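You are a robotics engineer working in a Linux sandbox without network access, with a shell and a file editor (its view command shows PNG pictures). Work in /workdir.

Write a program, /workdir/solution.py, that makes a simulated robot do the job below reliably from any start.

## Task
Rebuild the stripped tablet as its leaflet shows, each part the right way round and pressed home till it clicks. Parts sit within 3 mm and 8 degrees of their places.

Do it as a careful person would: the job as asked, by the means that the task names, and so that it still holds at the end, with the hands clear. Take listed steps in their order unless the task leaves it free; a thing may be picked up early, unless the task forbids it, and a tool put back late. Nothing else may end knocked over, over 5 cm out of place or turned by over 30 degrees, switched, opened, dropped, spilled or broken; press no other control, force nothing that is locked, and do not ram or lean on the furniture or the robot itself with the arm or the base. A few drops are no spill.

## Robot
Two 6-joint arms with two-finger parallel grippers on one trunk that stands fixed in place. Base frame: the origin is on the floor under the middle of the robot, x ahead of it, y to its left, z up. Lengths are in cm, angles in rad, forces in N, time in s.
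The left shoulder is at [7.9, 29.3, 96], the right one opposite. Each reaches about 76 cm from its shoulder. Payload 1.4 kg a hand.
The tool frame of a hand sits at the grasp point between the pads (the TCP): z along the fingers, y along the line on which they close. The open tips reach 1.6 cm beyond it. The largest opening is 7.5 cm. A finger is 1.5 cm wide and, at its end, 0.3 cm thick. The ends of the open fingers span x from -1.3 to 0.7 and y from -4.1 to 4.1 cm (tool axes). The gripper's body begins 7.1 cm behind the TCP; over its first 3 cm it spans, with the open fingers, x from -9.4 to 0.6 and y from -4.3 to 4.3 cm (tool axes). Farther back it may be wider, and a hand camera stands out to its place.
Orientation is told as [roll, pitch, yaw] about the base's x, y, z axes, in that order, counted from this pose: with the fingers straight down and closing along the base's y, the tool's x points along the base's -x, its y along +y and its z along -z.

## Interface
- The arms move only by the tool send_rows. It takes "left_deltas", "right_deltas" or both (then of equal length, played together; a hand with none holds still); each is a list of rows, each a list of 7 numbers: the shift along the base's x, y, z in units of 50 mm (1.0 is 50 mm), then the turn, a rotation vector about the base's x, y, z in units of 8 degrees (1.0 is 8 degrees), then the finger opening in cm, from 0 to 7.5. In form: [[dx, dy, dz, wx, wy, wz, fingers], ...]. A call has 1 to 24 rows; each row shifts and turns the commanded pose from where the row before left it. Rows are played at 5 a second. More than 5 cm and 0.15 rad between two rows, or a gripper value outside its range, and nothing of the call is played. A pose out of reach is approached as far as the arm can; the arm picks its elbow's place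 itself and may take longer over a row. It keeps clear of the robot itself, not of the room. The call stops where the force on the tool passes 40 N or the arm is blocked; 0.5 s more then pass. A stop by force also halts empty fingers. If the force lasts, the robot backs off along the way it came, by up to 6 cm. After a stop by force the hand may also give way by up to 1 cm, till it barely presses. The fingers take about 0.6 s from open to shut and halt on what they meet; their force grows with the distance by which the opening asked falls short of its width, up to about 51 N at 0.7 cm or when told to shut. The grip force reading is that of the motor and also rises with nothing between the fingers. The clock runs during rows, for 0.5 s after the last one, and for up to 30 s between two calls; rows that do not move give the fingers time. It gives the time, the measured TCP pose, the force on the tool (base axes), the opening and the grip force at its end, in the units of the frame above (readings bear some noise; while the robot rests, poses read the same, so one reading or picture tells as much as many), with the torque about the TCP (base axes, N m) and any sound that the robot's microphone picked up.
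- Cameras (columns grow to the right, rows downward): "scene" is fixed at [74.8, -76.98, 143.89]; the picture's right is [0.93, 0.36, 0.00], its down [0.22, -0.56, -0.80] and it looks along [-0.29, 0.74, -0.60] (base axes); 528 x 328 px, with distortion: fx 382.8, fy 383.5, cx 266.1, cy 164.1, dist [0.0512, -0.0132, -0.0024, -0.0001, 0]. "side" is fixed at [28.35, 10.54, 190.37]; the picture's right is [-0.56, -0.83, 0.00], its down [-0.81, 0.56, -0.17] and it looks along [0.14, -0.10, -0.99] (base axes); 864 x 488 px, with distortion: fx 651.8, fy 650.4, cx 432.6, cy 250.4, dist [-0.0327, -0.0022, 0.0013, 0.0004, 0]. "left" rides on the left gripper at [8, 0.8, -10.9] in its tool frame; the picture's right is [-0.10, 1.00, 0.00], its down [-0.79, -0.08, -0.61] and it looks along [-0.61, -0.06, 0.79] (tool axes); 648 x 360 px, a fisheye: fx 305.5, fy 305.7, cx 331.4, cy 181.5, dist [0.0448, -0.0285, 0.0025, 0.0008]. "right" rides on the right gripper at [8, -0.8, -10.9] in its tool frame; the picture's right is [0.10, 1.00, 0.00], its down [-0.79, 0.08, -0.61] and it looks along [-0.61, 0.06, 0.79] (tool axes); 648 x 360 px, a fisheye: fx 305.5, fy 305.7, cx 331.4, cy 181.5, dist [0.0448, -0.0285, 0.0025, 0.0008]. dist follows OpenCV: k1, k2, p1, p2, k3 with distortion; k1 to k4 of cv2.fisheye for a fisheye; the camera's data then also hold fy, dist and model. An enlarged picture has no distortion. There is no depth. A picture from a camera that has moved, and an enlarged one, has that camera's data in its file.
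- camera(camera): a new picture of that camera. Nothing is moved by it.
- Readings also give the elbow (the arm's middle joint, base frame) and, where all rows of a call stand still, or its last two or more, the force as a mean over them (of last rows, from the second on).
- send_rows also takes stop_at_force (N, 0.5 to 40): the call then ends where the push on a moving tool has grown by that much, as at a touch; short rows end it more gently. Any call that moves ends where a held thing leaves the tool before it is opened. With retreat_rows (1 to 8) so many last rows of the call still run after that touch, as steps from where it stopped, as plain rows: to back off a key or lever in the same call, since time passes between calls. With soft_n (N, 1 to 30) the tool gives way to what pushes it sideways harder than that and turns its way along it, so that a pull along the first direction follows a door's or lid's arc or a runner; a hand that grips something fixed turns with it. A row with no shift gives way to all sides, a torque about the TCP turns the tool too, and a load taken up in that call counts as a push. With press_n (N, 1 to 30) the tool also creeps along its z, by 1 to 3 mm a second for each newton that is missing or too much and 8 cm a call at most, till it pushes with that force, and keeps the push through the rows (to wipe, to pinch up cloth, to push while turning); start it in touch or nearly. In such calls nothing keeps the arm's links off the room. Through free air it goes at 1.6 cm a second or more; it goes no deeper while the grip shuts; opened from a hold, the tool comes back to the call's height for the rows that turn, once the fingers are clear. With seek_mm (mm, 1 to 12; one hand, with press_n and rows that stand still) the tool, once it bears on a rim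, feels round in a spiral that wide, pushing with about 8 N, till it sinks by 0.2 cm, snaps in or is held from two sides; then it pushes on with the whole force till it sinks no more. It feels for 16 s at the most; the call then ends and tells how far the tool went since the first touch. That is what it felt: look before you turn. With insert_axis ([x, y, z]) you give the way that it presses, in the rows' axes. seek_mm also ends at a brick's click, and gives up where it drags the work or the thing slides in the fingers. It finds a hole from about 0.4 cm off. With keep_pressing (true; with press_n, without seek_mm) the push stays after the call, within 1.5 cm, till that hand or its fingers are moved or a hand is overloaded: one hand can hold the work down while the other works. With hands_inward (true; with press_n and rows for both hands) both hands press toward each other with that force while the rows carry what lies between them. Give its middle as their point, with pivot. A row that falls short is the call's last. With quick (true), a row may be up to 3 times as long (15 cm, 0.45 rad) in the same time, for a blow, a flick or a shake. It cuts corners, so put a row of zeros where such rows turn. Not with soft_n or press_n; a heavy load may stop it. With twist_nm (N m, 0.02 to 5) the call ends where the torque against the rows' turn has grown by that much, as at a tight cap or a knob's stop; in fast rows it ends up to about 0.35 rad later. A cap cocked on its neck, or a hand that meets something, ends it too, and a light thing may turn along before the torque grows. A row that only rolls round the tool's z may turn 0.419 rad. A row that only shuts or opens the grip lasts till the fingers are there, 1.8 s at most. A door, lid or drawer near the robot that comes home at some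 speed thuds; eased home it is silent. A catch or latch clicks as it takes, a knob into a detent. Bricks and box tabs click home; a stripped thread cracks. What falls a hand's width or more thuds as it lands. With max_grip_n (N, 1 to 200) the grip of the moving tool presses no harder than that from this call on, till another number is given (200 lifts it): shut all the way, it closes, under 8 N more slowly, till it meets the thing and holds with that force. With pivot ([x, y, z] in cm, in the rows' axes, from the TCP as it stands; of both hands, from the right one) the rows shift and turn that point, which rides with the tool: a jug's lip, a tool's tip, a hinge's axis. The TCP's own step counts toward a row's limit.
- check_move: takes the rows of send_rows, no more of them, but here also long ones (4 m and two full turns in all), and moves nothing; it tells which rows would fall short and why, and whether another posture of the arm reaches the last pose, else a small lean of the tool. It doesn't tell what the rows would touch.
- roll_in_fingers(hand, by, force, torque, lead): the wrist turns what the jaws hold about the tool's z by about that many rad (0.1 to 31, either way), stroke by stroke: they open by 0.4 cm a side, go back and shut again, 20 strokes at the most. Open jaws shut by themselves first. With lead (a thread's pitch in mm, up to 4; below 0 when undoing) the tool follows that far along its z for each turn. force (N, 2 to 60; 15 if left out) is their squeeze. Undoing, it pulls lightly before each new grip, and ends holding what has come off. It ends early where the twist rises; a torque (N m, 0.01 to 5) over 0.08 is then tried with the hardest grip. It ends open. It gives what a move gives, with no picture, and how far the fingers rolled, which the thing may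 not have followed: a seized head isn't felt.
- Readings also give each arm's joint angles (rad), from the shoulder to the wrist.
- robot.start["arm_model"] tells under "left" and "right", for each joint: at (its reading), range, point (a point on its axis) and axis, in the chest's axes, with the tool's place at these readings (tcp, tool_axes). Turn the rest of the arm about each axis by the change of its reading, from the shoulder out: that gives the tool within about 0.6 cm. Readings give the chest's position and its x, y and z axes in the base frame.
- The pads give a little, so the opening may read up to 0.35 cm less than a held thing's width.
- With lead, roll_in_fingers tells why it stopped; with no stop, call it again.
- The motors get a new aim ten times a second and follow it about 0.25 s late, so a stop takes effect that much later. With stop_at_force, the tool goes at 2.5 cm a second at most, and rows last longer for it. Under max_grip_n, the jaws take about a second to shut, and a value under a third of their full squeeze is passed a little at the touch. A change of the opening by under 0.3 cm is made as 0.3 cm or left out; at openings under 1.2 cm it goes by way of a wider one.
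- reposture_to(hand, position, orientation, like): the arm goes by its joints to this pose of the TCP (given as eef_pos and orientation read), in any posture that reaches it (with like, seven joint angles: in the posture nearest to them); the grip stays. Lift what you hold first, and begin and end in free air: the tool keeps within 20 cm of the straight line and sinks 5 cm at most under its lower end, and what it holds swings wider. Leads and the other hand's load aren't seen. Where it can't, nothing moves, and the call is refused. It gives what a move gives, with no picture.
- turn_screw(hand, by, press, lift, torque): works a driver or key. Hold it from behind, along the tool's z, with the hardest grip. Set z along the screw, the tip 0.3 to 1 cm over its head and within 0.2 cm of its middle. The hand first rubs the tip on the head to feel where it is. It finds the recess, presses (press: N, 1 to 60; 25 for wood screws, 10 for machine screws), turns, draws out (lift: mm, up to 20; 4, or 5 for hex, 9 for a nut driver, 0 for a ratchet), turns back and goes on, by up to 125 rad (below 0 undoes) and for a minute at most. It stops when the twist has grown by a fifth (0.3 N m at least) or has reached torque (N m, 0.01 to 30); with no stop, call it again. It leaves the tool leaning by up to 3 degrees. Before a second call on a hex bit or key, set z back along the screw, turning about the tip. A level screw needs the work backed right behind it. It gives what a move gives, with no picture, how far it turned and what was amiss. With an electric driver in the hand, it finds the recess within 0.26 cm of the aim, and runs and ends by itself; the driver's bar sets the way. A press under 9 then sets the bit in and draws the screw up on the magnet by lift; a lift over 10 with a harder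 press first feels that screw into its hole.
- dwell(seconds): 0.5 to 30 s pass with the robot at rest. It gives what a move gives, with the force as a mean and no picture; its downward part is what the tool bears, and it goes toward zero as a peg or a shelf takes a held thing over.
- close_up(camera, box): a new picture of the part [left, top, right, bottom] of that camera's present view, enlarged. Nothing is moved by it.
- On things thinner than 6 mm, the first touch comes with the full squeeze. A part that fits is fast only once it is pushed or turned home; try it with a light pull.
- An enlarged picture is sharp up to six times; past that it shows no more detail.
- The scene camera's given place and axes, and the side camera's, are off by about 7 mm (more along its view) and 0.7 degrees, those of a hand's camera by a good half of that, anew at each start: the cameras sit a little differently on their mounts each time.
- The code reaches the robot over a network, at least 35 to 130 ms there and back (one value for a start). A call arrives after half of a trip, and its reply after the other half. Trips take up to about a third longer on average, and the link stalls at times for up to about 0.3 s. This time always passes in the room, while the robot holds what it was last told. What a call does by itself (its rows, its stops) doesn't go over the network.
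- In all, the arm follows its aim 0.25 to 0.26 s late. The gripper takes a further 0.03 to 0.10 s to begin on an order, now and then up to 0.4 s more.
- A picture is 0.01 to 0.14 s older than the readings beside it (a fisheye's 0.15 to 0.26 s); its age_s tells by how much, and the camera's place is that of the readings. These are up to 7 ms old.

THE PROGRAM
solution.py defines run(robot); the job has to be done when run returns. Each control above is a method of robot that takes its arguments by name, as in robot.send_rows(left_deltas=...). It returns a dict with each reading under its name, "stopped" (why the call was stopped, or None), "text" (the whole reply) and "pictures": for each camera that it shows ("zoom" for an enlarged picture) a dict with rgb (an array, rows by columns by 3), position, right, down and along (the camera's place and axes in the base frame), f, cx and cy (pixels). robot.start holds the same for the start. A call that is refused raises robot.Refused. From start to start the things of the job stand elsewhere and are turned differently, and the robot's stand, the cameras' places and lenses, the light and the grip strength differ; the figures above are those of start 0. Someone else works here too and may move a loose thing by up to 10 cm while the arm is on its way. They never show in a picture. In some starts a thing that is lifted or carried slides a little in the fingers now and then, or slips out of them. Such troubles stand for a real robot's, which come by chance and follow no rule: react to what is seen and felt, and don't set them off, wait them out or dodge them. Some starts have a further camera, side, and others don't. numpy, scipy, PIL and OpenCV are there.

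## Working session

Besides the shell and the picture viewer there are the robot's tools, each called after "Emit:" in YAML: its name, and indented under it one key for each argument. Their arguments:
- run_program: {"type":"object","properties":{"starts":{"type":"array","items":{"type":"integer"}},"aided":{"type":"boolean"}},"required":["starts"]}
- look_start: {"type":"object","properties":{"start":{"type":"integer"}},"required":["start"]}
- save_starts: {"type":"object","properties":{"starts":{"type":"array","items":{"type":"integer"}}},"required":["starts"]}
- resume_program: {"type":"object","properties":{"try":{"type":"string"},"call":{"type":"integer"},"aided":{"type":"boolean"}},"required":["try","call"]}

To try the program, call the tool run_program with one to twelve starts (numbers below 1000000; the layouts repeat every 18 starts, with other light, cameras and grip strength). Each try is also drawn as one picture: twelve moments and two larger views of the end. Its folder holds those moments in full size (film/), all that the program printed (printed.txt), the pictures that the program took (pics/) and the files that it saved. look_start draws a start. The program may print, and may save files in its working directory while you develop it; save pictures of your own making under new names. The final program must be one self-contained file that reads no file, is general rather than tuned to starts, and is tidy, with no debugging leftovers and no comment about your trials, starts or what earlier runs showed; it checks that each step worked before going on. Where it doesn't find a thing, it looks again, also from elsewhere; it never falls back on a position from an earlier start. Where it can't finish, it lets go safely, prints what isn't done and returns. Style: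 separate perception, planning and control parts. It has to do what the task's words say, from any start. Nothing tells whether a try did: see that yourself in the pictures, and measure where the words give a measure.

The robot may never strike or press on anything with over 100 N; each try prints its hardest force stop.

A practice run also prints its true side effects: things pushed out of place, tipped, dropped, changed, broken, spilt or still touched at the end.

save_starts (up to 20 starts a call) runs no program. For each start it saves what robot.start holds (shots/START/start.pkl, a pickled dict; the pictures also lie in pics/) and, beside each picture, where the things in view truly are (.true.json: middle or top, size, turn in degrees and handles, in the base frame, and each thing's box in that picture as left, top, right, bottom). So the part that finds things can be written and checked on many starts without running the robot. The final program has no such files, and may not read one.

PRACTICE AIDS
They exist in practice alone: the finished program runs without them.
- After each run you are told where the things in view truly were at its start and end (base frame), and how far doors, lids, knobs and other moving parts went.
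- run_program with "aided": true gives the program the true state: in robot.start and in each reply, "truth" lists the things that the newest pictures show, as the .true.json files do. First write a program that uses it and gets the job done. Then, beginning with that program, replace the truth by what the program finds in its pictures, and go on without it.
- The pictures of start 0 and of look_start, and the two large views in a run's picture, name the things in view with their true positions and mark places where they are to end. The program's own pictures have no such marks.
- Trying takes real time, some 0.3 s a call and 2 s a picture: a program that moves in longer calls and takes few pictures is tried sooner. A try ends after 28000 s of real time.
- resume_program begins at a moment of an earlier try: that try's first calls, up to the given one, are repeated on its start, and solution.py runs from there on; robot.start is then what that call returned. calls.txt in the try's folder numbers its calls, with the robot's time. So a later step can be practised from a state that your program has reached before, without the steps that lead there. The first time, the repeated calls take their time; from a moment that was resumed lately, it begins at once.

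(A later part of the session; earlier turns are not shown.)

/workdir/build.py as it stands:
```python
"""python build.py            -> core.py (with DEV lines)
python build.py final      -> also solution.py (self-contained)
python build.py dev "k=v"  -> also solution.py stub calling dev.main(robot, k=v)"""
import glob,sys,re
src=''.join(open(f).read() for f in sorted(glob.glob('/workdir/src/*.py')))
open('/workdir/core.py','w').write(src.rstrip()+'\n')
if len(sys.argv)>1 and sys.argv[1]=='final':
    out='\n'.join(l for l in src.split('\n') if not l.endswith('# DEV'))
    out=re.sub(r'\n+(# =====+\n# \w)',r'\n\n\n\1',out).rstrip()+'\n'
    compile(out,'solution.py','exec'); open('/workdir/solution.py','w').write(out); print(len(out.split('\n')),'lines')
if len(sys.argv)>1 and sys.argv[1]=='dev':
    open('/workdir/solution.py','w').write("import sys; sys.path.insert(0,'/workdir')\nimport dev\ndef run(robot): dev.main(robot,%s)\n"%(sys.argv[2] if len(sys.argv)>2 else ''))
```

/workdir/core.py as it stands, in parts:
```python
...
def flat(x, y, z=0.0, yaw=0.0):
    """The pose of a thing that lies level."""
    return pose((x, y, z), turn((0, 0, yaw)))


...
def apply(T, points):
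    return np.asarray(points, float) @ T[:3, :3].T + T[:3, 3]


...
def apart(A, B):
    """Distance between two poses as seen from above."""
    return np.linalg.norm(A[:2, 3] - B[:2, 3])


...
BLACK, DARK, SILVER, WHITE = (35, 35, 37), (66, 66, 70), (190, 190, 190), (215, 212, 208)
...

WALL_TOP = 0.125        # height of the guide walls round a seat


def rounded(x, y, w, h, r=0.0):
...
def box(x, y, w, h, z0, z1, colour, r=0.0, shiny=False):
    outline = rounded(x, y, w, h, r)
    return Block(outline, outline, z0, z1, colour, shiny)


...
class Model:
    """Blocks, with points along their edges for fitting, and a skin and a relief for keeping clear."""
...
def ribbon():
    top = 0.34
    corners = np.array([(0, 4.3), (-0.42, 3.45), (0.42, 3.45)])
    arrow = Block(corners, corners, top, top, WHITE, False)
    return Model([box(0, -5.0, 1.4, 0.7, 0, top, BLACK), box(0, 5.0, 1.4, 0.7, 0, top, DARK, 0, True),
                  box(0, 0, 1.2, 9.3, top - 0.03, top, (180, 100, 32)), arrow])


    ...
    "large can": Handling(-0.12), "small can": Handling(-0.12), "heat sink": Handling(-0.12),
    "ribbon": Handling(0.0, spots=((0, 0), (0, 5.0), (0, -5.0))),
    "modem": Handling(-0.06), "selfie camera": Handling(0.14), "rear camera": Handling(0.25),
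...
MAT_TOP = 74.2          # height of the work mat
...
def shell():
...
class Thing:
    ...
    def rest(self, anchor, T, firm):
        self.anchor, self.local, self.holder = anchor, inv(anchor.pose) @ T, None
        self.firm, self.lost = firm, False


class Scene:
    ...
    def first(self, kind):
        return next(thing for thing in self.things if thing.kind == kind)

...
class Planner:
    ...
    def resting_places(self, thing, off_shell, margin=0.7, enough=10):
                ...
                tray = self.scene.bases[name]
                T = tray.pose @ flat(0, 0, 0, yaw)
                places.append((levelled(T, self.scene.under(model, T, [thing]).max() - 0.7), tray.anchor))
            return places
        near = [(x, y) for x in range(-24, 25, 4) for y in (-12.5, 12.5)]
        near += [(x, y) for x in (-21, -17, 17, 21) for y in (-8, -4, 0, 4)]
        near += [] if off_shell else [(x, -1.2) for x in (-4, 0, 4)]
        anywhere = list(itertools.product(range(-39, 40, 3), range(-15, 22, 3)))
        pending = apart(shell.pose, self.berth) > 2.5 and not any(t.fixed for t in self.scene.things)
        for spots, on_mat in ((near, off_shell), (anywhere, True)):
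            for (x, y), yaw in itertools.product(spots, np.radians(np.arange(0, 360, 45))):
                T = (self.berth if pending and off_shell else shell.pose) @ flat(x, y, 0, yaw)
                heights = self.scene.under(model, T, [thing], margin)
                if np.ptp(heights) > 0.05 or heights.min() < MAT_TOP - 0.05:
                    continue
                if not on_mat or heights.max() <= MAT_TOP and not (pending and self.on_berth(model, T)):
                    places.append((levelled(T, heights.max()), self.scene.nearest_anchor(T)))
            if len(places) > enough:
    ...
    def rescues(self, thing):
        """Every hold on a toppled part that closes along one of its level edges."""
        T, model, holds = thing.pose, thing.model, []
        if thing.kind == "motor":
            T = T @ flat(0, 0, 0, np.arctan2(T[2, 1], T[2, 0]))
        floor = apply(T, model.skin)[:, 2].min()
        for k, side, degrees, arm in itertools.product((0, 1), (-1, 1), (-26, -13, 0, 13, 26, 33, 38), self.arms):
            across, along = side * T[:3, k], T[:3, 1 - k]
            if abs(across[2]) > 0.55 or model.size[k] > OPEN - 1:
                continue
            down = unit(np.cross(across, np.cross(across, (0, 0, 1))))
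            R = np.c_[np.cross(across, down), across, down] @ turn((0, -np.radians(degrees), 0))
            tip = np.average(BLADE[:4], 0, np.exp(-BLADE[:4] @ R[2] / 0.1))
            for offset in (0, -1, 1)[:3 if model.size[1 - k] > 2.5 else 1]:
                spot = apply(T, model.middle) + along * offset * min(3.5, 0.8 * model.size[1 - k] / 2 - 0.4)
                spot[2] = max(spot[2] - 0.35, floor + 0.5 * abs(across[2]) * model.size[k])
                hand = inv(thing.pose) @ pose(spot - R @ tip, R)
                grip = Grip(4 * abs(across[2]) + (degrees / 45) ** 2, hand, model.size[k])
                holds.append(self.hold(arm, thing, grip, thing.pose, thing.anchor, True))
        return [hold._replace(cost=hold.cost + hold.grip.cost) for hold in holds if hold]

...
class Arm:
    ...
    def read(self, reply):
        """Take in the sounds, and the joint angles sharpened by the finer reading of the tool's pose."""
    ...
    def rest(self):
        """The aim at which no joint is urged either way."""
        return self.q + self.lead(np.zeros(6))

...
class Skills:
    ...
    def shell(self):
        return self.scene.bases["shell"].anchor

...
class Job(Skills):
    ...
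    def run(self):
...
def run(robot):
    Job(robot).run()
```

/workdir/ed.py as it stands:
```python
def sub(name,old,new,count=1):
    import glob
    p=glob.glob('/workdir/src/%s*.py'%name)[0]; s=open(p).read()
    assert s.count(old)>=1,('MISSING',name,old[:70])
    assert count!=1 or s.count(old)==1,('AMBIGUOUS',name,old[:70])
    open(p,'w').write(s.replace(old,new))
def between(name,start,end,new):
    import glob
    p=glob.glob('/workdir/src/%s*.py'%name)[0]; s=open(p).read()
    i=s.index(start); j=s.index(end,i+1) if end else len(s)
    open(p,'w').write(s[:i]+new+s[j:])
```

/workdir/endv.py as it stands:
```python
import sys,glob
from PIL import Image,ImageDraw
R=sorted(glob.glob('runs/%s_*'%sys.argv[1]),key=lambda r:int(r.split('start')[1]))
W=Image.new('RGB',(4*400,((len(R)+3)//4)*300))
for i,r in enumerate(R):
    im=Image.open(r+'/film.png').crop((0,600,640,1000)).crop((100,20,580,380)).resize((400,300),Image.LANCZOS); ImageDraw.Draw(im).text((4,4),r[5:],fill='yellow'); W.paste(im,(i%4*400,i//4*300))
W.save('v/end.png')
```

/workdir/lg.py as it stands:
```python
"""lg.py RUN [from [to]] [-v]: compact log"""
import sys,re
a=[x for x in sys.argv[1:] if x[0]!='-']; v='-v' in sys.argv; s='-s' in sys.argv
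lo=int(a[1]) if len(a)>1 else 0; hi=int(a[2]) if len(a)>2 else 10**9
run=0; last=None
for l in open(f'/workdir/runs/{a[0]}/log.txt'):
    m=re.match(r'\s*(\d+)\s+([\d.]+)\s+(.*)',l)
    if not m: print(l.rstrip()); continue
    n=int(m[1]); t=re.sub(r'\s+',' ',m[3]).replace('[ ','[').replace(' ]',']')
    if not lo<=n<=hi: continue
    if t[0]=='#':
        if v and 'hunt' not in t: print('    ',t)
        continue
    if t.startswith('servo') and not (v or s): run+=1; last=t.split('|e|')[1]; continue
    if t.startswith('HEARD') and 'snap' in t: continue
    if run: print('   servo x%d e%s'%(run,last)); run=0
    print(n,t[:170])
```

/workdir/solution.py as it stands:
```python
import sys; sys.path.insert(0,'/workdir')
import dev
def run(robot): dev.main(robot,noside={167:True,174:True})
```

View /workdir/v/a.png

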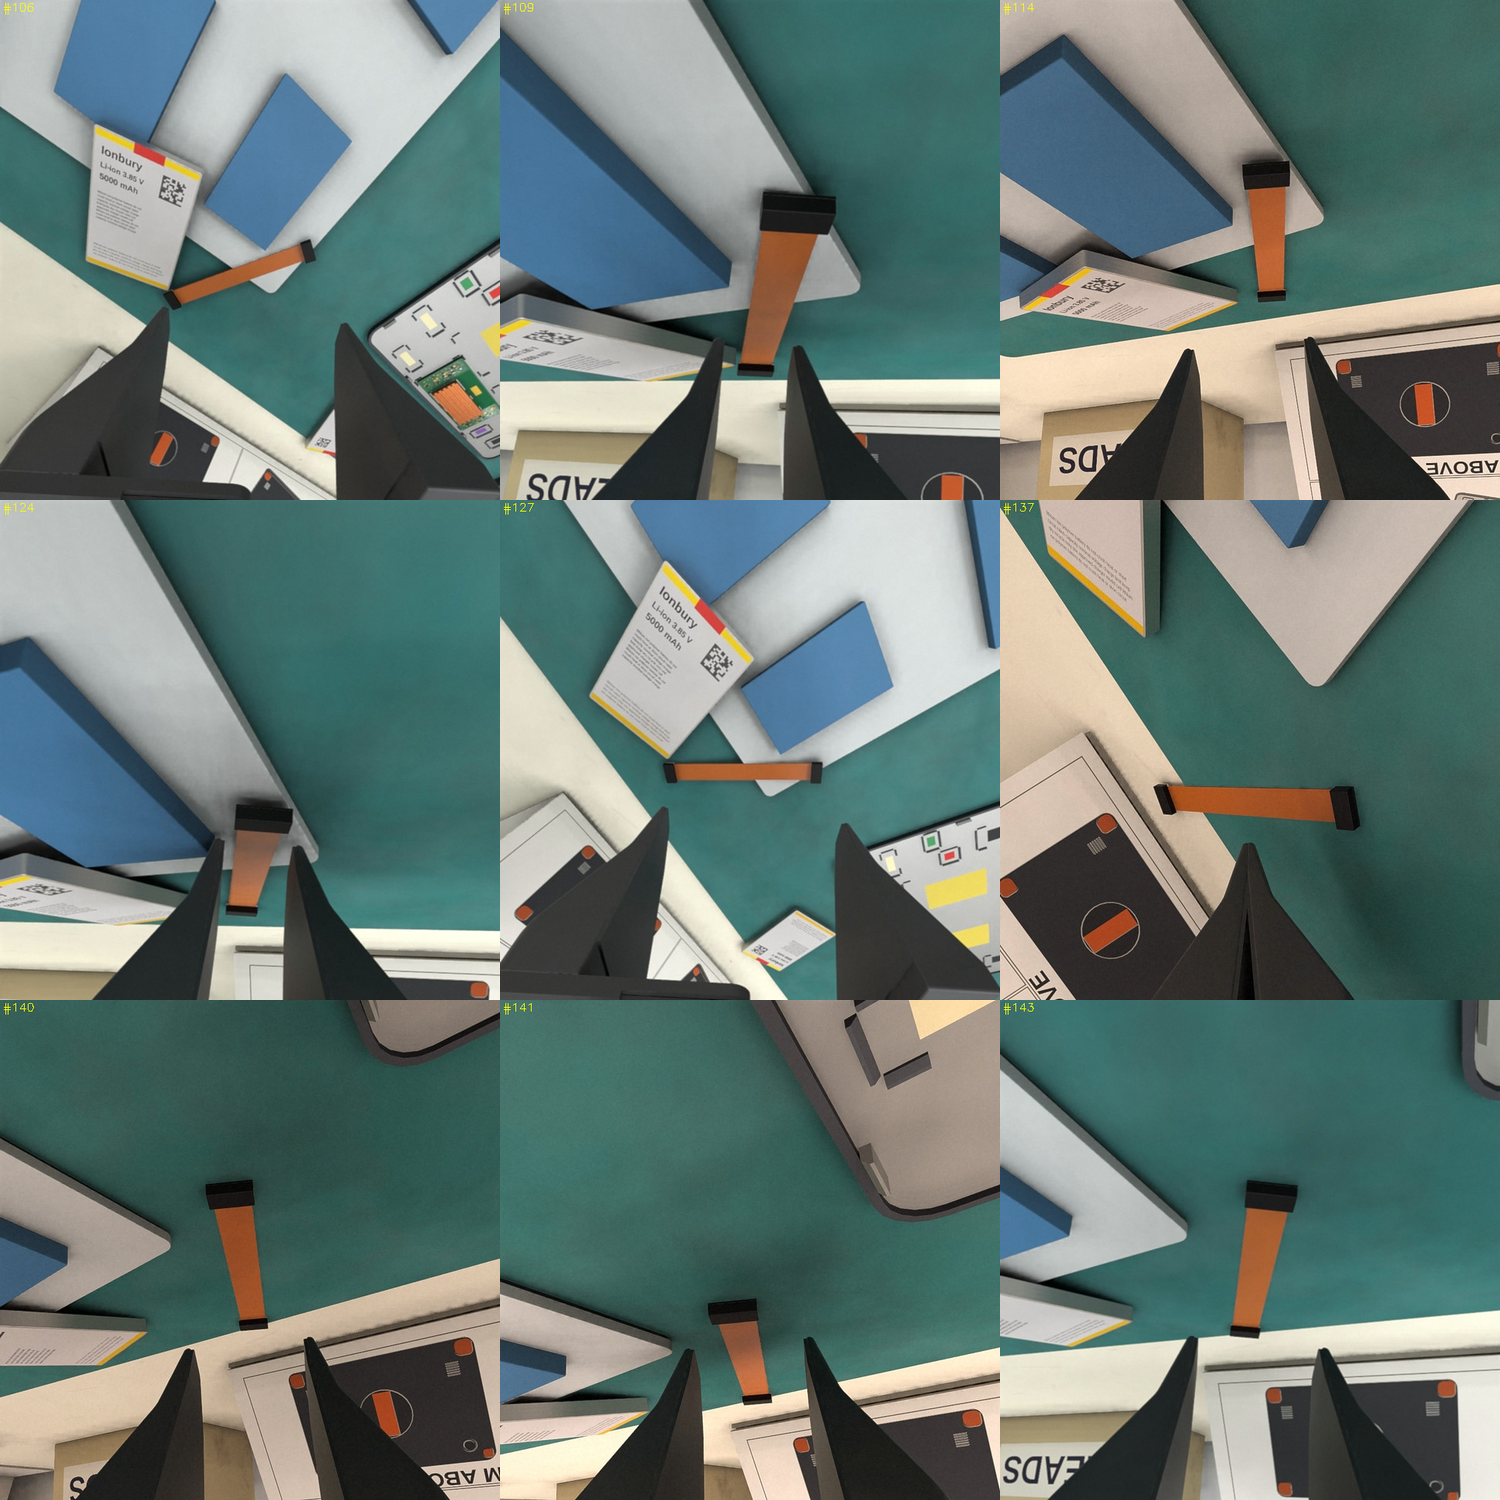

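```bash
cd /workdir; cat > e48.py <<'EOF'
from ed import *
sub('35','''            for offset in (0, -1, 1)[:3 if model.size[1 - k] > 2.5 else 1]:
                spot = apply(T, model.middle) + along * offset * min(3.5, 0.8 * model.size[1 - k] / 2 - 0.4)
''','''            length = model.size[1 - k]
            offsets = np.array((0, -1, 1) if length > 2.5 else (0,)) * min(3.5, 0.4 * length - 0.4)
            if thing.kind == "ribbon":      # on its back, only its plugs stand clear of the ground
                offsets = -RIBBON_PLUG, RIBBON_PLUG
            for offset in offsets:
                spot = apply(T, model.middle) + along * offset
''')
sub('10','''    return Model([box(0, -5.0, 1.4, 0.7, 0, top, BLACK), box(0, 5.0, 1.4, 0.7, 0, top, DARK, 0, True),
''','''    return Model([box(0, -RIBBON_PLUG, 1.4, 0.7, 0, top, BLACK), box(0, RIBBON_PLUG, 1.4, 0.7, 0, top, DARK, 0, True),
''')
sub('10','''WALL_TOP = 0.125        # height of the guide walls round a seat
''','''WALL_TOP = 0.125        # height of the guide walls round a seat
RIBBON_PLUG = 5.0       # how far the ribbon's plugs lie from its middle
''')
sub('10','spots=((0, 0), (0, 5.0), (0, -5.0))','spots=((0, 0), (0, RIBBON_PLUG), (0, -RIBBON_PLUG))')
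EOF
python e48.py
cat > hk_rib.py <<'EOF'
# practice harness: go on from a moment at which the ribbon lay on its back
for arm in job.arms:
    arm.q=None; arm.read(robot.start); arm.command,arm.aim,arm.opening,arm.parked=arm.tool,arm.q,float(arm.width),False
t=job.scene.first('ribbon'); t.rest(t.anchor,flat(52,-12,MAT_TOP),False); t.lost=True
job.run()
EOF
python build.py dev "only=[5],resume=('051_start172',348),hook='hk_rib.py'"
```

```text
(no output)
```

Emit:
resume_program:
  try: "051_start172"
  call: 376
  aided: true

```text
start 172: the program ran to its end; ended at 915 s after 137 calls; force stops 0; side effects: none; picture: runs/052_start172/film.png
truly, at the start (base frame, cm): tablet main board middle [34.0, -19.3, 75.6], turned -82.0 degrees; tablet socket board middle [35.4, -29.0, 75.7], turned -82.0 degrees; large shield can middle [27.1, -16.8, 75.5], turned -82.0 degrees; small shield can middle [27.8, -22.0, 75.5], turned -82.0 degrees; copper heat sink middle [28.8, -28.6, 75.5], turned -82.0 degrees; tablet ribbon middle [46.3, -32.1, 75.6], turned -82.0 degrees; rear camera middle [23.2, 46.9, 75.8], turned -89.0 degrees; selfie camera middle [23.3, 42.7, 75.7], turned -89.0 degrees; modem middle [29.8, -35.4, 75.6], turned -82.0 degrees; headphone socket middle [23.3, 38.3, 75.7], turned -89.0 degrees; vibration motor middle [36.3, -34.8, 75.6], turned -82.0 degrees; antenna middle [23.4, 33.1, 75.7], turned -89.0 degrees; antenna middle [29.1, 34.8, 75.7], turned -89.0 degrees; tablet speaker middle [29.0, 45.2, 75.8], turned -89.0 degrees; tablet speaker middle [29.1, 40.2, 75.8], turned -89.0 degrees; tablet battery middle [54.2, 4.8, 74.5], turned -64.0 degrees
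truly, at the end (base frame, cm): tablet main board middle [44.2, 8.3, 74.7], turned -90.0 degrees; tablet socket board middle [32.2, 8.1, 74.8], turned -88.0 degrees; large shield can middle [44.8, 9.7, 75.0], turned -90.0 degrees; small shield can middle [44.8, 6.5, 75.0], turned -90.0 degrees; copper heat sink middle [44.8, 8.3, 75.3], turned -90.0 degrees; tablet ribbon middle [37.7, 8.2, 75.0], turned -89.0 degrees; rear camera middle [23.2, 46.9, 75.8], turned -89.0 degrees; selfie camera middle [23.3, 42.7, 75.7], turned -89.0 degrees; modem middle [29.8, -35.4, 75.6], turned -82.0 degrees; headphone socket middle [23.3, 38.3, 75.7], turned -89.0 degrees; vibration motor middle [36.3, -34.8, 75.6], turned -82.0 degrees; antenna middle [23.4, 33.1, 75.7], turned -89.0 degrees; antenna middle [29.1, 34.8, 75.7], turned -89.0 degrees; tablet speaker middle [29.0, 45.2, 75.8], turned -89.0 degrees; tablet speaker middle [29.1, 40.2, 75.8], turned -89.0 degrees; tablet battery middle [54.2, 4.8, 74.5], turned -64.0 degrees
Done: every part has clicked home.
calls 485 pics 34 clock 915 real 688 cpu 97
```

```bash
cd /workdir; python lg.py 052_start172 | cut -c1-200 | head -70
```

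```text
348 CHECKPOINT 348 surveyed pics 0 real 396s cpu 1s
348 == clear battery [54.684 5.111 74.401]
348 == clear battery [52.249 -20.753 74.775]
348 shell at [0. 0. 0. 0. 0. 0.]
348 CHECKPOINT 348 == fit ribbon pics 0 real 396s cpu 1s
353 oddity 0.506 [46.425 -12.666 75.05]
356 oddity 0.453 [46.432 -12.715 75.05]
356 found ribbon 0.81 [50.84 -13.943 75.032] yaw 179 tilt 179
356 righting right cost 0.9 tilt 179 -> 70 hand tilt 38 -> 72 w 1.4 at [31.125 -8.74 84.118]
   servo x2 e 0.5
367 closed w 1.33 tips at [0.004 4.952 0.386]
374 SLID [0.048 0.19 0.122 -0.071 -0.021 0.017]
383 oddity 0.000 [31.118 20.26 74.95]
386 oddity 0.388 [35.714 -13.707 75.05]
386 found ribbon 0.74 [32.831 -9.405 74.882] yaw 47 tilt 174
386 righting right cost 1.6 tilt 174 -> 72 hand tilt 26 -> 76 w 1.4 at [35.125 -8.739 84.291]
   servo x2 e 0.5
397 closed w 1.33 tips at [-0.045 4.895 0.796]
404 SETBACK right hand out of reach, approached as far as the arm can: row 5 (row 5: the arm would meet the robot's body; short by 0.8 cm and 0.07 rad)
411 righting right cost 0.6 tilt 78 -> 12 hand tilt 26 -> 40 w 1.4 at [31.125 -8.74 75.787]
416 SETBACK the ribbon has moved
416 righting right cost 0.5 tilt 178 -> 72 hand tilt 26 -> 80 w 1.4 at [26.62 12.259 84.757]
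   servo x3 e 1.1
430 closed w 1.33 tips at [-0.027 4.206 -0.084]
436 SLID [0.02 -0.003 0.071 0.009 -0.076 -0.003]
448 oddity 0.316 [44.673 -1.537 74.95]
451 oddity 0.000 [31.118 20.26 74.95]
451 found ribbon 0.81 [25.936 8.559 74.215] yaw -180 tilt 2
451 route left cost 0.1 + 0.1 pitch 10 at [-0. -0.4 0.] w 1.4 open 2.4 3.4 final tilt 0.00
   servo x2 e 0.4
462 closed w 1.09 tips at [-0.022 -0.312 0.057]
   servo x4 e 0.7
478 landed [0.004 -0.078 -0.11 0.001 -0.003 0.002] gap -0.12 drop 0.00
482 lies [-0.002 -0.14 0. 0. 0. 0.001]
483 DONE ribbon [0. -0.099 0. 0. 0. 0.002] TRUE tablet ribbon [37.7, 8.2, 75.0] yaw -89.0 tilt 0 z [74.8, 75.2]
```

Emit:
resume_program:
  try: "051_start172"
  call: 518
  aided: true

```text
start 172: the program ran to its end; ended at 1222 s after 95 calls; force stops 0; side effects: none; picture: runs/053_start172/film.png
truly, at the start (base frame, cm): tablet main board middle [34.0, -19.3, 75.6], turned -82.0 degrees; tablet socket board middle [35.4, -29.0, 75.7], turned -82.0 degrees; large shield can middle [27.1, -16.8, 75.5], turned -82.0 degrees; small shield can middle [27.8, -22.0, 75.5], turned -82.0 degrees; copper heat sink middle [28.8, -28.6, 75.5], turned -82.0 degrees; tablet ribbon middle [46.3, -32.1, 75.6], turned -82.0 degrees; rear camera middle [23.2, 46.9, 75.8], turned -89.0 degrees; selfie camera middle [23.3, 42.7, 75.7], turned -89.0 degrees; modem middle [29.8, -35.4, 75.6], turned -82.0 degrees; headphone socket middle [23.3, 38.3, 75.7], turned -89.0 degrees; vibration motor middle [36.3, -34.8, 75.6], turned -82.0 degrees; antenna middle [23.4, 33.1, 75.7], turned -89.0 degrees; antenna middle [29.1, 34.8, 75.7], turned -89.0 degrees; tablet speaker middle [29.0, 45.2, 75.8], turned -89.0 degrees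; tablet speaker middle [29.1, 40.2, 75.8], turned -89.0 degrees; tablet battery middle [54.2, 4.8, 74.5], turned -64.0 degrees
truly, at the end (base frame, cm): tablet main board middle [44.2, 8.3, 74.7], turned -90.0 degrees; tablet socket board middle [32.2, 8.1, 74.8], turned -88.0 degrees; large shield can middle [44.8, 9.7, 75.0], turned -90.0 degrees; small shield can middle [44.9, 6.5, 75.0], turned -90.0 degrees; copper heat sink middle [44.8, 8.3, 75.3], turned -90.0 degrees; tablet ribbon middle [37.7, 8.2, 75.0], turned -89.0 degrees; rear camera middle [23.2, 46.9, 75.8], turned -89.0 degrees; selfie camera middle [23.3, 42.7, 75.7], turned -89.0 degrees; modem middle [29.8, -35.4, 75.6], turned -82.0 degrees; headphone socket middle [23.3, 38.3, 75.7], turned -89.0 degrees; vibration motor middle [36.3, -34.8, 75.6], turned -82.0 degrees; antenna middle [23.4, 33.1, 75.7], turned -89.0 degrees; antenna middle [29.1, 34.8, 75.7], turned -89.0 degrees; tablet speaker middle [29.0, 45.2, 75.8], turned -89.0 degrees; tablet speaker middle [29.1, 40.2, 75.8], turned -89.0 degrees; tablet battery middle [54.2, 4.8, 74.5], turned -64.0 degrees
Done: every part has clicked home.
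calls 443 pics 26 clock 1222 real 412 cpu 61
```

```bash
cd /workdir; python lg.py 053_start172 | cut -c1-200 | sed -n 5,40p; python lg.py 051_start167 50 860 | cut -c1-190 | grep -v "servo\|landed" | head -120
```

```text
348 CHECKPOINT 348 == fit ribbon pics 0 real 202s cpu 1s
354 oddity 0.282 [47.69 -21.779 75.05]
357 oddity 0.243 [45.886 -11.733 75.05]
357 found ribbon 0.84 [53.789 -10.589 74.552] yaw 50 tilt 179
357 righting right cost 0.9 tilt 179 -> 70 hand tilt 38 -> 72 w 1.4 at [31.125 -8.74 84.101]
   servo x4 e 0.9
374 closed w 1.33 tips at [0.013 4.948 0.333]
389 oddity 0.000 [31.118 20.26 74.95]
392 oddity 0.424 [47.044 -20.104 75.05]
392 found ribbon 0.78 [32.09 -10.975 74.996] yaw 28 tilt 8
392 route right cost 0.2 + 0.1 pitch 10 at [-0. -0.4 0.] w 1.4 open 2.4 3.4 final tilt 0.00
   servo x3 e 0.3
404 closed w 1.09 tips at [0.024 -0.485 -0.061]
   servo x4 e 0.5
421 landed [0.027 -0.065 0.048 0.005 -0.008 -0.001] gap 0.01 drop 0.00
426 lies [-0.011 -0.122 0. 0. 0. 0.]
   servo x2 e 0.4
440 DONE ribbon [-0. -0.105 0. 0. 0. -0.001] TRUE tablet ribbon [37.7, 8.2, 75.0] yaw -89.0 tilt 0 z [74.8, 75.2]
50 found battery 0.91 [57.181 -19.739 74.715] yaw 29 tilt 9
50 CHECKPOINT 50 surveyed pics 27 real 528s cpu 87s
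50 == clear battery [41.392 -1.176 74.661]
50 route right cost 0.1 + 0.1 pitch 10 at [0. 0.4 0.24] w 5.6 open 6.6 7.5 [-0. -12.5 -0.35 -0. -0. -1.571] tilt 0.00
71 closed w 5.53 tips at [0.003 0.621 0.146]
76 STOPPED send_rows stopped in row 8 (right hand): the held thing left the tool; the commanded pose is now the measured one
78 SETBACK stopped in row 8 (right hand): the held thing left the tool; the commanded pose is now the measured one
80 SETBACK the battery is not in the fingers
83 oddity 0.000 [37.455 12.165 74.95]
86 oddity 0.000 [37.455 12.165 74.95]
86 found battery 0.81 [33.22 -0.177 74.242] yaw 178 tilt 0
86 route left cost 0.1 + 0.1 pitch 10 at [-0. -0.4 0.24] w 5.6 open 6.6 7.139999999999999 [4. -12.5 -0.35 -0. -0. -1.571] tilt 0.00
100 closed w 5.53 tips at [-0.064 -0.365 0.119]
127 lies [0.244 -0.222 0. 0. 0. -0.003]
127 route left cost 0.1 + 0.1 pitch 10 at [-0. -0.4 0.24] w 5.6 open 6.6 7.5 [-0. -12.5 -0.35 -0. -0. -1.571] tilt 0.00
142 closed w 5.53 tips at [-0.05 -0.45 0.203]
156 lies [0.109 0.006 0. 0. 0. -0.008]
156 route left cost 0.1 + 0.1 pitch 10 at [-0. -0.4 0.24] w 5.6 open 6.6 7.5 [4. -12.5 -0.35 -0. -0. -1.571] tilt 0.00
168 closed w 5.53 tips at [-0.052 -0.418 0.248]
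182 lies [0.247 -0.135 0. 0. 0. 0.001]
182 route left cost 0.1 + 0.1 pitch 10 at [-0. -0.4 0.24] w 5.6 open 6.6 7.5 [-0. -12.5 -0.35 -0. -0. -1.571] tilt 0.00
194 closed w 5.53 tips at [-0.046 -0.548 0.241]
209 lies [-0.024 -0.089 0. 0. 0. -0.008]
209 route left cost 0.1 + 0.1 pitch 10 at [-0. -0.4 0.24] w 5.6 open 6.6 7.5 [4. -12.5 -0.35 -0. -0. -1.571] tilt 0.00
223 closed w 5.53 tips at [-0.054 -0.574 0.111]
237 lies [0.049 0.024 0. 0. 0. -0.006]
237 route left cost 0.1 + 0.1 pitch 10 at [-0. -0.4 0.24] w 5.6 open 6.6 7.5 [-0. -12.5 -0.35 -0. -0. -1.571] tilt 0.00
250 closed w 5.53 tips at [-0.043 -0.591 0.048]
265 lies [0.143 -0.145 0. 0. 0. -0.004]
265 route left cost 0.1 + 0.1 pitch 10 at [-0. -0.4 0.24] w 5.6 open 6.6 7.5 [4. -12.5 -0.35 -0. -0. -1.571] tilt 0.00
277 closed w 5.53 tips at [-0.05 -0.512 0.158]
291 lies [0.179 -0.194 0. 0. 0. -0.]
291 route left cost 0.1 + 0.1 pitch 10 at [-0. -0.4 0.24] w 5.6 open 6.6 7.5 [-0. -12.5 -0.35 -0. -0. -1.571] tilt 0.00
307 closed w 5.54 tips at [-0.058 -0.669 0.047]
322 lies [0.069 0.041 0. 0. 0. -0.005]
322 route left cost 0.1 + 0.1 pitch 10 at [-0. -0.4 0.24] w 5.6 open 6.6 7.5 [4. -12.5 -0.35 -0. -0. -1.571] tilt 0.00
339 closed w 5.53 tips at [-0.048 -0.537 0.247]
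358 lies [0.217 -0.241 0. 0. 0. -0.001]
358 route left cost 0.1 + 0.1 pitch 10 at [-0. -0.4 0.24] w 5.6 open 6.6 7.5 [-0. -12.5 -0.35 -0. -0. -1.571] tilt 0.00
372 closed w 5.53 tips at [-0.046 -0.42 0.285]
386 lies [0.202 -0.064 0. 0. 0. -0.006]
386 route left cost 0.1 + 0.1 pitch 10 at [-0. -0.4 0.24] w 5.6 open 6.6 7.5 [4. -12.5 -0.35 -0. -0. -1.571] tilt 0.00
398 closed w 5.53 tips at [-0.046 -0.394 0.315]
412 lies [0.257 -0.102 0. 0. 0. -0.005]
412 route left cost 0.1 + 0.1 pitch 10 at [-0. -0.4 0.24] w 5.6 open 6.6 7.5 [-0. -12.5 -0.35 -0. -0. -1.571] tilt 0.00
427 closed w 5.53 tips at [-0.048 -0.336 0.288]
441 lies [0.134 0.051 0. 0. 0. -0.006]
441 route left cost 0.1 + 0.1 pitch 10 at [-0. -0.4 0.24] w 5.6 open 6.6 7.5 [4. -12.5 -0.35 -0. -0. -1.571] tilt 0.00
453 closed w 5.53 tips at [-0.052 -0.315 0.25]
470 lies [0.092 0.026 0. 0. 0. -0.008]
470 route left cost 0.1 + 0.1 pitch 10 at [-0. -0.4 0.24] w 5.6 open 6.6 7.5 [-0. -12.5 -0.35 -0. -0. -1.571] tilt 0.00
485 closed w 5.53 tips at [-0.046 -0.511 0.223]
489 STOPPED send_rows stopped in row 8 (left hand): the held thing left the tool; the commanded pose is now the measured one
491 SETBACK stopped in row 8 (left hand): the held thing left the tool; the commanded pose is now the measured one
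493 SETBACK the battery is not in the fingers
496 oddity 0.000 [37.455 12.165 74.95]
499 oddity 0.000 [37.455 12.165 74.95]
499 found battery 0.84 [32.744 0.265 74.122] yaw 180 tilt 0
499 route left cost 1.1 + 0.1 pitch 10 at [-0. -0.675 0.405] w 5.6 open 6.6 7.5 [-4. -12.5 -0.35 -0. -0. -1.571] tilt 0.00
511 closed w 5.54 tips at [-0.057 -0.822 0.422]
528 lies [0.117 0.039 0. 0. 0. -0.004]
528 route left cost 0.1 + 0.1 pitch 10 at [-0. -0.4 0.24] w 5.6 open 6.6 7.5 [4. -12.5 -0.35 -0. -0. -1.571] tilt 0.00
542 closed w 5.53 tips at [-0.052 -0.517 0.194]
556 lies [0.111 -0.101 0. 0. 0. -0.001]
556 route left cost 0.1 + 0.1 pitch 10 at [-0. -0.4 0.24] w 5.6 open 6.6 7.5 [-4. -12.5 -0.35 -0. -0. -1.571] tilt 0.00
568 closed w 5.53 tips at [-0.047 -0.397 0.315]
582 lies [0.165 -0.079 0. 0. 0. -0.007]
582 route left cost 0.1 + 0.1 pitch 10 at [-0. -0.4 0.24] w 5.6 open 6.6 7.5 [4. -12.5 -0.35 -0. -0. -1.571] tilt 0.00
594 closed w 5.53 tips at [-0.052 -0.483 0.317]
611 lies [0.122 -0.104 0. 0. 0. -0.006]
611 route left cost 0.1 + 0.1 pitch 10 at [-0. -0.4 0.24] w 5.6 open 6.6 7.5 [-4. -12.5 -0.35 -0. -0. -1.571] tilt 0.00
626 closed w 5.53 tips at [-0.05 -0.611 0.198]
640 lies [0.125 -0.17 0. 0. 0. -0.006]
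640 route left cost 0.1 + 0.1 pitch 10 at [-0. -0.4 0.24] w 5.6 open 6.6 7.5 [4. -12.5 -0.35 -0. -0. -1.571] tilt 0.00
652 closed w 5.53 tips at [-0.046 -0.574 0.327]
667 lies [0.152 -0.081 0. 0. 0. 0.001]
667 route left cost 0.1 + 0.1 pitch 10 at [-0. -0.4 0.24] w 5.6 open 6.6 7.5 [-4. -12.5 -0.35 -0. -0. -1.571] tilt 0.00
683 closed w 5.53 tips at [-0.054 -0.487 0.08]
698 lies [-0.015 -0.059 0. 0. 0. -0.006]
698 route left cost 0.1 + 0.1 pitch 10 at [-0. -0.4 0.24] w 5.6 open 6.6 7.5 [4. -12.5 -0.35 -0. -0. -1.571] tilt 0.00
712 closed w 5.53 tips at [-0.048 -0.431 0.251]
727 lies [0.141 -0.198 0. 0. 0. -0.009]
727 route left cost 0.1 + 0.1 pitch 10 at [-0. -0.4 0.24] w 5.6 open 6.6 7.5 [-4. -12.5 -0.35 -0. -0. -1.571] tilt 0.00
739 closed w 5.53 tips at [-0.051 -0.425 0.29]
753 lies [0.131 -0.138 0. 0. 0. -0.001]
753 route left cost 0.1 + 0.1 pitch 10 at [-0. -0.4 0.24] w 5.6 open 6.6 7.5 [4. -12.5 -0.35 -0. -0. -1.571] tilt 0.00
765 closed w 5.53 tips at [-0.053 -0.384 0.326]
779 lies [0.083 -0.096 0. 0. 0. -0.004]
779 route left cost 0.1 + 0.1 pitch 10 at [-0. -0.4 0.24] w 5.6 open 6.6 7.5 [-4. -12.5 -0.35 -0. -0. -1.571] tilt 0.00
794 closed w 5.53 tips at [-0.05 -0.544 0.341]
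799 STOPPED send_rows stopped in row 6 (left hand): the held thing left the tool; the commanded pose is now the measured one
801 SETBACK stopped in row 6 (left hand): the held thing left the tool; the commanded pose is now the measured one
803 SETBACK the battery is not in the fingers
806 oddity 0.000 [37.455 12.165 74.95]
809 oddity 0.000 [37.455 12.165 74.95]
809 found battery 0.84 [33.174 -4.248 74.156] yaw 180 tilt 0
809 route left cost 0.1 + 0.1 pitch 10 at [-0. -0.4 0.24] w 5.6 open 6.6 7.139999999999999 [8. -12.5 -0.35 -0. -0. -1.571] tilt 0.00
821 closed w 5.53 tips at [-0.054 -0.44 0.168]
847 lies [0.182 -0.247 0. 0. 0. -0.008]
847 == clear battery [57.181 -19.739 74.715]
847 shell at [0. 0. 0. 0. 0. 0.]
847 slide shell right spot [-0. -3. 0.02] shift [-2.348 0.018 0.] pitch 0
```

```bash
cd /workdir; cat > e49.py <<'EOF'
from ed import *
sub('35','''        pending = apart(shell.pose, self.berth) > 2.5 and not any(t.fixed for t in self.scene.things)
''','''        pending = not any(t.fixed for t in self.scene.things)       # the shell may yet be drawn to its berth
''')
EOF
python e49.py; python lg.py 051_start174 0 200 | cut -c1-190 | grep -v "servo\|landed" | head -60; echo; python lg.py 051_start175 1423 | cut -c1-190 | grep -v "servo\|watch" | head -70
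```

```text
30 mount left [-0.186 -0.069 -0.28]
42 mount right [0.129 0.015 0.045]
49 oddity 0.160 [42.664 6.402 74.95]
49 found battery 0.87 [39.115 7.613 74.549] yaw 21 tilt 8
52 oddity 0.026 [47.066 24.376 74.95]
55 oddity 0.000 [41.214 24.794 74.95]
58 oddity 0.029 [46.818 24.075 74.95]
61 oddity 0.014 [41.299 9.095 74.95]
64 oddity 0.003 [42.153 8.399 74.95]
67 oddity 0.000 [41.214 24.794 74.95]
70 oddity 0.000 [41.214 24.794 74.95]
73 oddity 0.000 [41.214 24.794 74.95]
87 oddity 0.009 [47.018 24.076 74.95]
90 oddity 0.005 [42.965 6.104 74.95]
93 oddity 0.000 [41.214 24.794 74.95]
96 oddity 0.000 [41.214 24.794 74.95]
99 oddity 0.000 [41.214 24.794 74.95]
102 oddity 0.019 [47.138 1.876 74.95]
105 oddity 0.000 [41.214 24.794 74.95]
108 oddity 0.000 [41.214 24.794 74.95]
111 oddity 0.000 [41.214 24.794 74.95]
114 oddity 0.001 [54.867 24.218 74.95]
117 oddity 0.286 [40.889 44.119 75.05]
123 oddity 0.656 [59.235 -22.152 75.05]
126 oddity 0.000 [41.214 24.794 74.95]
131 oddity 0.010 [54.616 24.417 74.95]
134 oddity 0.000 [41.214 24.794 74.95]
139 oddity 0.753 [59.337 -22.601 75.05]
142 oddity 0.764 [59.427 -22.559 75.05]
142 found battery 0.66 [61.785 -19.347 75.184] yaw -55 tilt 14
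142 CHECKPOINT 142 surveyed pics 60 real 1507s cpu 380s
142 == clear battery [39.115 7.613 74.549]
142 route right cost 0.2 + 0.1 pitch 10 at [-0. -0.4 0.24] w 5.6 open 6.6 7.5 [17. -8. -0.35 0. 0. 0.] tilt 0.00
157 closed w 5.54 tips at [0.004 -0.484 0.314]
176 lies [0.163 -0.106 0. 0. 0. -0.002]
176 == clear battery [61.785 -19.347 75.184]
176 shell at [0. 0. 0. 0. 0. 0.]
176 CHECKPOINT 176 == fit main board pics 71 real 1564s cpu 388s
176 route left cost 2.5 + 0.2 pitch 28 at [-1.959 0. -0.12] w 4.0 open 5.0 6.0 final tilt 0.00
194 closed w 3.91 tips at [-2.067 0.003 -0.387]

1423 DONE battery [0.004 0.018 0. 0. 0. -0.] 
1423 CHECKPOINT 1423 == fit cover pics 445 real 2762s cpu 353s
1423 route left cost 1.1 + 0.2 pitch 20 at [0. 2.34 1.9] w 2.4 open 3.4 4.359999999999999 [-28.39 -0.186 0.07 -0. -0. -1.728] tilt 0.00
1429 SETBACK the cover is not where it was
1432 oddity 0.148 [49.851 35.617 75.05]
1435 oddity 0.174 [47.383 25.777 75.05]
1435 found cover 0.95 [62.524 36.444 74.133] yaw 93 tilt 0
1435 route left cost 1.9 + 0.2 pitch 28 at [-0. -0.886 1.9] w 2.4 open 3.4 4.359999999999999 [-28.39 -0.186 0.07 -0. -0. -1.728] tilt 0.00
1459 closed w 2.36 tips at [-0.003 -0.596 1.947]
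1465 STOPPED send_rows stopped in row 19 (left hand): the held thing left the tool; the commanded pose is now the measured one
1467 SETBACK stopped in row 19 (left hand): the held thing left the tool; the commanded pose is now the measured one
1469 SETBACK the cover is not in the fingers
1475 found cover 0.92 [47.62 31.055 74.747] yaw 153 tilt 3
1475 route left cost 0.2 + 0.3 pitch 0 at [0. 0.5 1.9] w 2.4 open 3.4 4.359999999999999 [-28.39 -0.186 0.07 0. 0. -1.204] tilt 0.00
1490 closed w 2.36 tips at [0.003 0.457 1.887]
1505 landed [-0.605 -0.079 0.629 -0.024 0.016 0.004] gap 0.25 drop 0.00
1508 landed [-0.617 -0.088 0.623 -0.025 0.016 0.004] gap 0.24 drop 0.00
1511 landed [-0.625 -0.092 0.613 -0.026 0.015 0.004] gap 0.22 drop 0.00
1515 lies [-0.683 -0.084 0.488 -0.047 0.002 0.005]
1515 route left cost 0.2 + 0.1 pitch 10 at [-0. -0.4 1.9] w 2.4 open 3.4 4.359999999999999 final tilt 0.00
1531 closed w 2.36 tips at [-0.015 -0.367 1.989]
1536 STOPPED send_rows stopped in row 17 (left hand): the held thing left the tool; the commanded pose is now the measured one
1538 SETBACK stopped in row 17 (left hand): the held thing left the tool; the commanded pose is now the measured one
1540 SETBACK the cover is not in the fingers
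1546 oddity 0.483 [46.59 29.186 75.05]
1546 found cover 0.92 [48.55 18.076 75.207] yaw -126 tilt 1
1546 route left cost 1.2 + 0.1 pitch 0 at [-0.5 0. 1.9] w 6.2 open 7.2 7.5 final tilt 0.00
1561 closed w 6.17 tips at [-0.683 -0.015 1.825]
1587 landed [0.013 -0.037 0.039 0.006 0.006 -0.002] gap -0.08 drop 0.00
1591 lies [-0.055 0.002 -0.003 0.002 0.003 -0.001]
1604 pushed 12 lag 5.5 tip [0.055 -0.244 2.92]
1605 pushed 18 lag 7.9 tip [0.072 -0.193 2.942]
1606 pushed 24 lag 10.2 tip [0.07 -0.204 2.914]
1607 pushed 30 lag 12.5 tip [0.063 -0.213 2.823]
1615 DONE cover [-0.014 0.015 -0.001 0. 0. 0.] 
1615 shell at [-0.234 -7.706 0. 0. 0. -0.002]
1615 slide cover left spot [0. 0. 3.11] shift [4.999 -0.116 0.] pitch 10
1624 went [3.68 -0.08 -0.311] hand turned [0.017 0.041 -0.017] lag [-0.036 0.069 -0.016 -0.117 0.074 -0.024]
1625 went [5.312 0.172 -0.234] hand turned [0.002 0.001 0.] lag [-0.029 0.051 0.011 -0.127 0.074 -0.017]
1629 SETBACK the shell or a tray has moved
1629 shell at [-0.109 -3.281 0. 0. 0. -0.031]
1629 slide cover left spot [0. 0. 3.11] shift [3.282 -0.086 0.] pitch 20
1638 went [0.954 0.364 -0.407] hand turned [0.029 0.083 -0.01] lag [-0.035 0.075 -0.007 -0.125 0.043 -0.038]
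1639 went [4.087 0.08 -0.329] hand turned [-0.008 -0.015 -0.007] lag [-0.024 0.06 0.007 -0.106 0.048 -0.021]
1640 went [4.507 -0.019 -0.257] hand turned [-0.009 -0.03 -0.006] lag [-0.014 0.041 0.029 -0.078 0.047 -0.004]
1646 SETBACK the shell or a tray has moved
1646 shell at [0.013 -0.518 0. 0. 0. -0.035]
```

```bash
cd /workdir; python lg.py 051_start100010 1541 | cut -c1-200 | grep -v "servo" | head -90; python endv.py 051
```

```text
1541 DONE battery [-0.01 0.02 0. 0. 0. 0.003] TRUE tablet battery [51.1, -4.5, 74.9] yaw -66.0 tilt 0 z [74.6, 75.2]
1541 CHECKPOINT 1541 == fit cover pics 479 real 3126s cpu 484s
1541 haul 3.4 against inf [-11.276 4.104 0.]
1541 slide cover left spot [-10.7 -6.7 0.99] shift [-11.276 4.104 0.] pitch 20
1548 SETBACK the cover is not where it was
1554 found cover 0.96 [75.526 26.297 74.424] yaw -89 tilt 0
1554 haul 5.6 against inf [-11.276 4.104 0.]
1554 slide cover left spot [-10.7 -6.7 0.99] shift [-11.276 4.104 0.] pitch 34
1565 went [-12.668 4.05 -1.288] hand turned [-0.008 0.047 -0.003] lag [-0.015 0.007 0.04 0.086 -0.012 0.015]
1566 went [-12.624 4.065 -1.258] hand turned [-0.007 0.046 -0.003] lag [-0.011 -0.001 0.02 0.066 -0.008 0.02]
1567 went [-12.572 4.055 -1.226] hand turned [-0.01 0.044 0.001] lag [-0.007 -0.008 0.002 0.047 -0.002 0.02]
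1572 dragged to [67.318 32.056 74.148] yaw 103 tilt 0
1572 haul 4.2 against 5.6 [-2.298 1.928 0.]
1572 route left cost 5.6 + 0.0 pitch 34 at [0. 2.181 1.9] w 2.4 open 3.4 4.359999999999999 [-30.308 5.622 0.07 0. 0. 2.549] tilt 0.00
1599 closed w 2.37 tips at [0.002 2.321 1.786]
1607 SLID [0.007 0.142 -0.28 0.064 -0.004 0.]
1624 landed [-0.3 0.666 -0.062 0.022 0.005 0.003] gap -0.30 drop 0.00
1628 lies [-0.272 0.75 -0.156 -0.001 -0.002 0.002]
1628 route left cost 1.1 + 1.0 pitch 20 at [-0.25 0. 1.9] w 6.2 open 7.2 7.5 final tilt 0.00
1643 closed w 6.17 tips at [-0.211 0.018 2.001]
1655 watch [-0.208 -0.574 5.221 -0.002 0.012 -0.008] 
1655 WAY -0.67 cover
1657 watch [-0.152 0.052 1.056 0.002 0.01 -0.] 
1657 WAY -0.66 cover
1659 watch [0.104 0.155 0.751 0.006 -0.001 -0.001] 
1659 WAY -0.66 cover
1659 SETBACK the cover is the other way round
1659 route left cost 0.0 + 0.2 pitch 20 at [0.212 -0.019 2.002] w 6.3 open 7.3 None [-30.308 5.622 0.07 0. 0. -0.593] tilt 0.00
1672 landed [0.071 -0.229 0.133 -0.012 -0.004 0.003] gap -0.01 drop 0.00
1676 lies [0.065 -0.204 0.055 -0.006 0.001 0.004]
1676 route left cost 1.9 + 0.2 pitch 28 at [-0. -1.204 1.9] w 2.4 open 3.4 4.359999999999999 final tilt 0.00
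1698 closed w 2.35 tips at [-0.013 -1.129 2.008]
1709 watch [-0.257 -0.347 5.488 -0.01 0.006 0.002] 
1711 watch [-0.068 -0.263 1.022 -0.009 0.005 0.002] 
1713 watch [0.12 -0.098 0.898 -0.002 -0.002 -0.] 
1717 watch [0.195 -0.064 1.096 -0.002 -0.004 -0.001] 
1719 watch [0.113 0.037 1.078 0.003 -0. -0.] 
1721 watch [0.397 0.157 1.334 0.006 -0.009 -0.] 
1723 watch [0.366 0.234 1.373 0.009 -0.007 0.001] 
1726 watch [-0.023 0.026 0.315 -0. 0.012 0.001] 
1726 landed [-0.024 0.027 0.074 -0. 0.012 0.001] gap -0.07 drop 0.00
1730 watch [-0.011 0.026 0.23 0.001 0.001 0.001] 
1730 lies [-0.011 0.026 -0.01 0.001 0.001 0.001]
1744 pushed 12 lag 7.5 tip [0.111 0.154 2.992]
1745 pushed 18 lag 10.7 tip [0.121 0.124 2.983]
1746 pushed 24 lag 13.8 tip [0.062 0.078 2.896]
1754 watch [-0.006 0.012 0.124 -0. -0. 0.002] 
1754 DONE cover [-0.006 0.012 -0.006 -0. -0. 0.002] 
1754 shell at [-1.369 -5.626 0. 0. 0. 0.303]
1754 slide cover left spot [-6. 0. 0.88] shift [4.864 -1.157 0.] pitch 20
1766 went [4.201 -1.448 -0.296] hand turned [-0.001 0.024 -0.011] lag [-0.023 0.064 -0.001 -0.085 0.021 -0.022]
1771 SETBACK the shell or a tray has moved
1771 shell at [-0.552 -2.898 0. 0. 0. 0.233]
```

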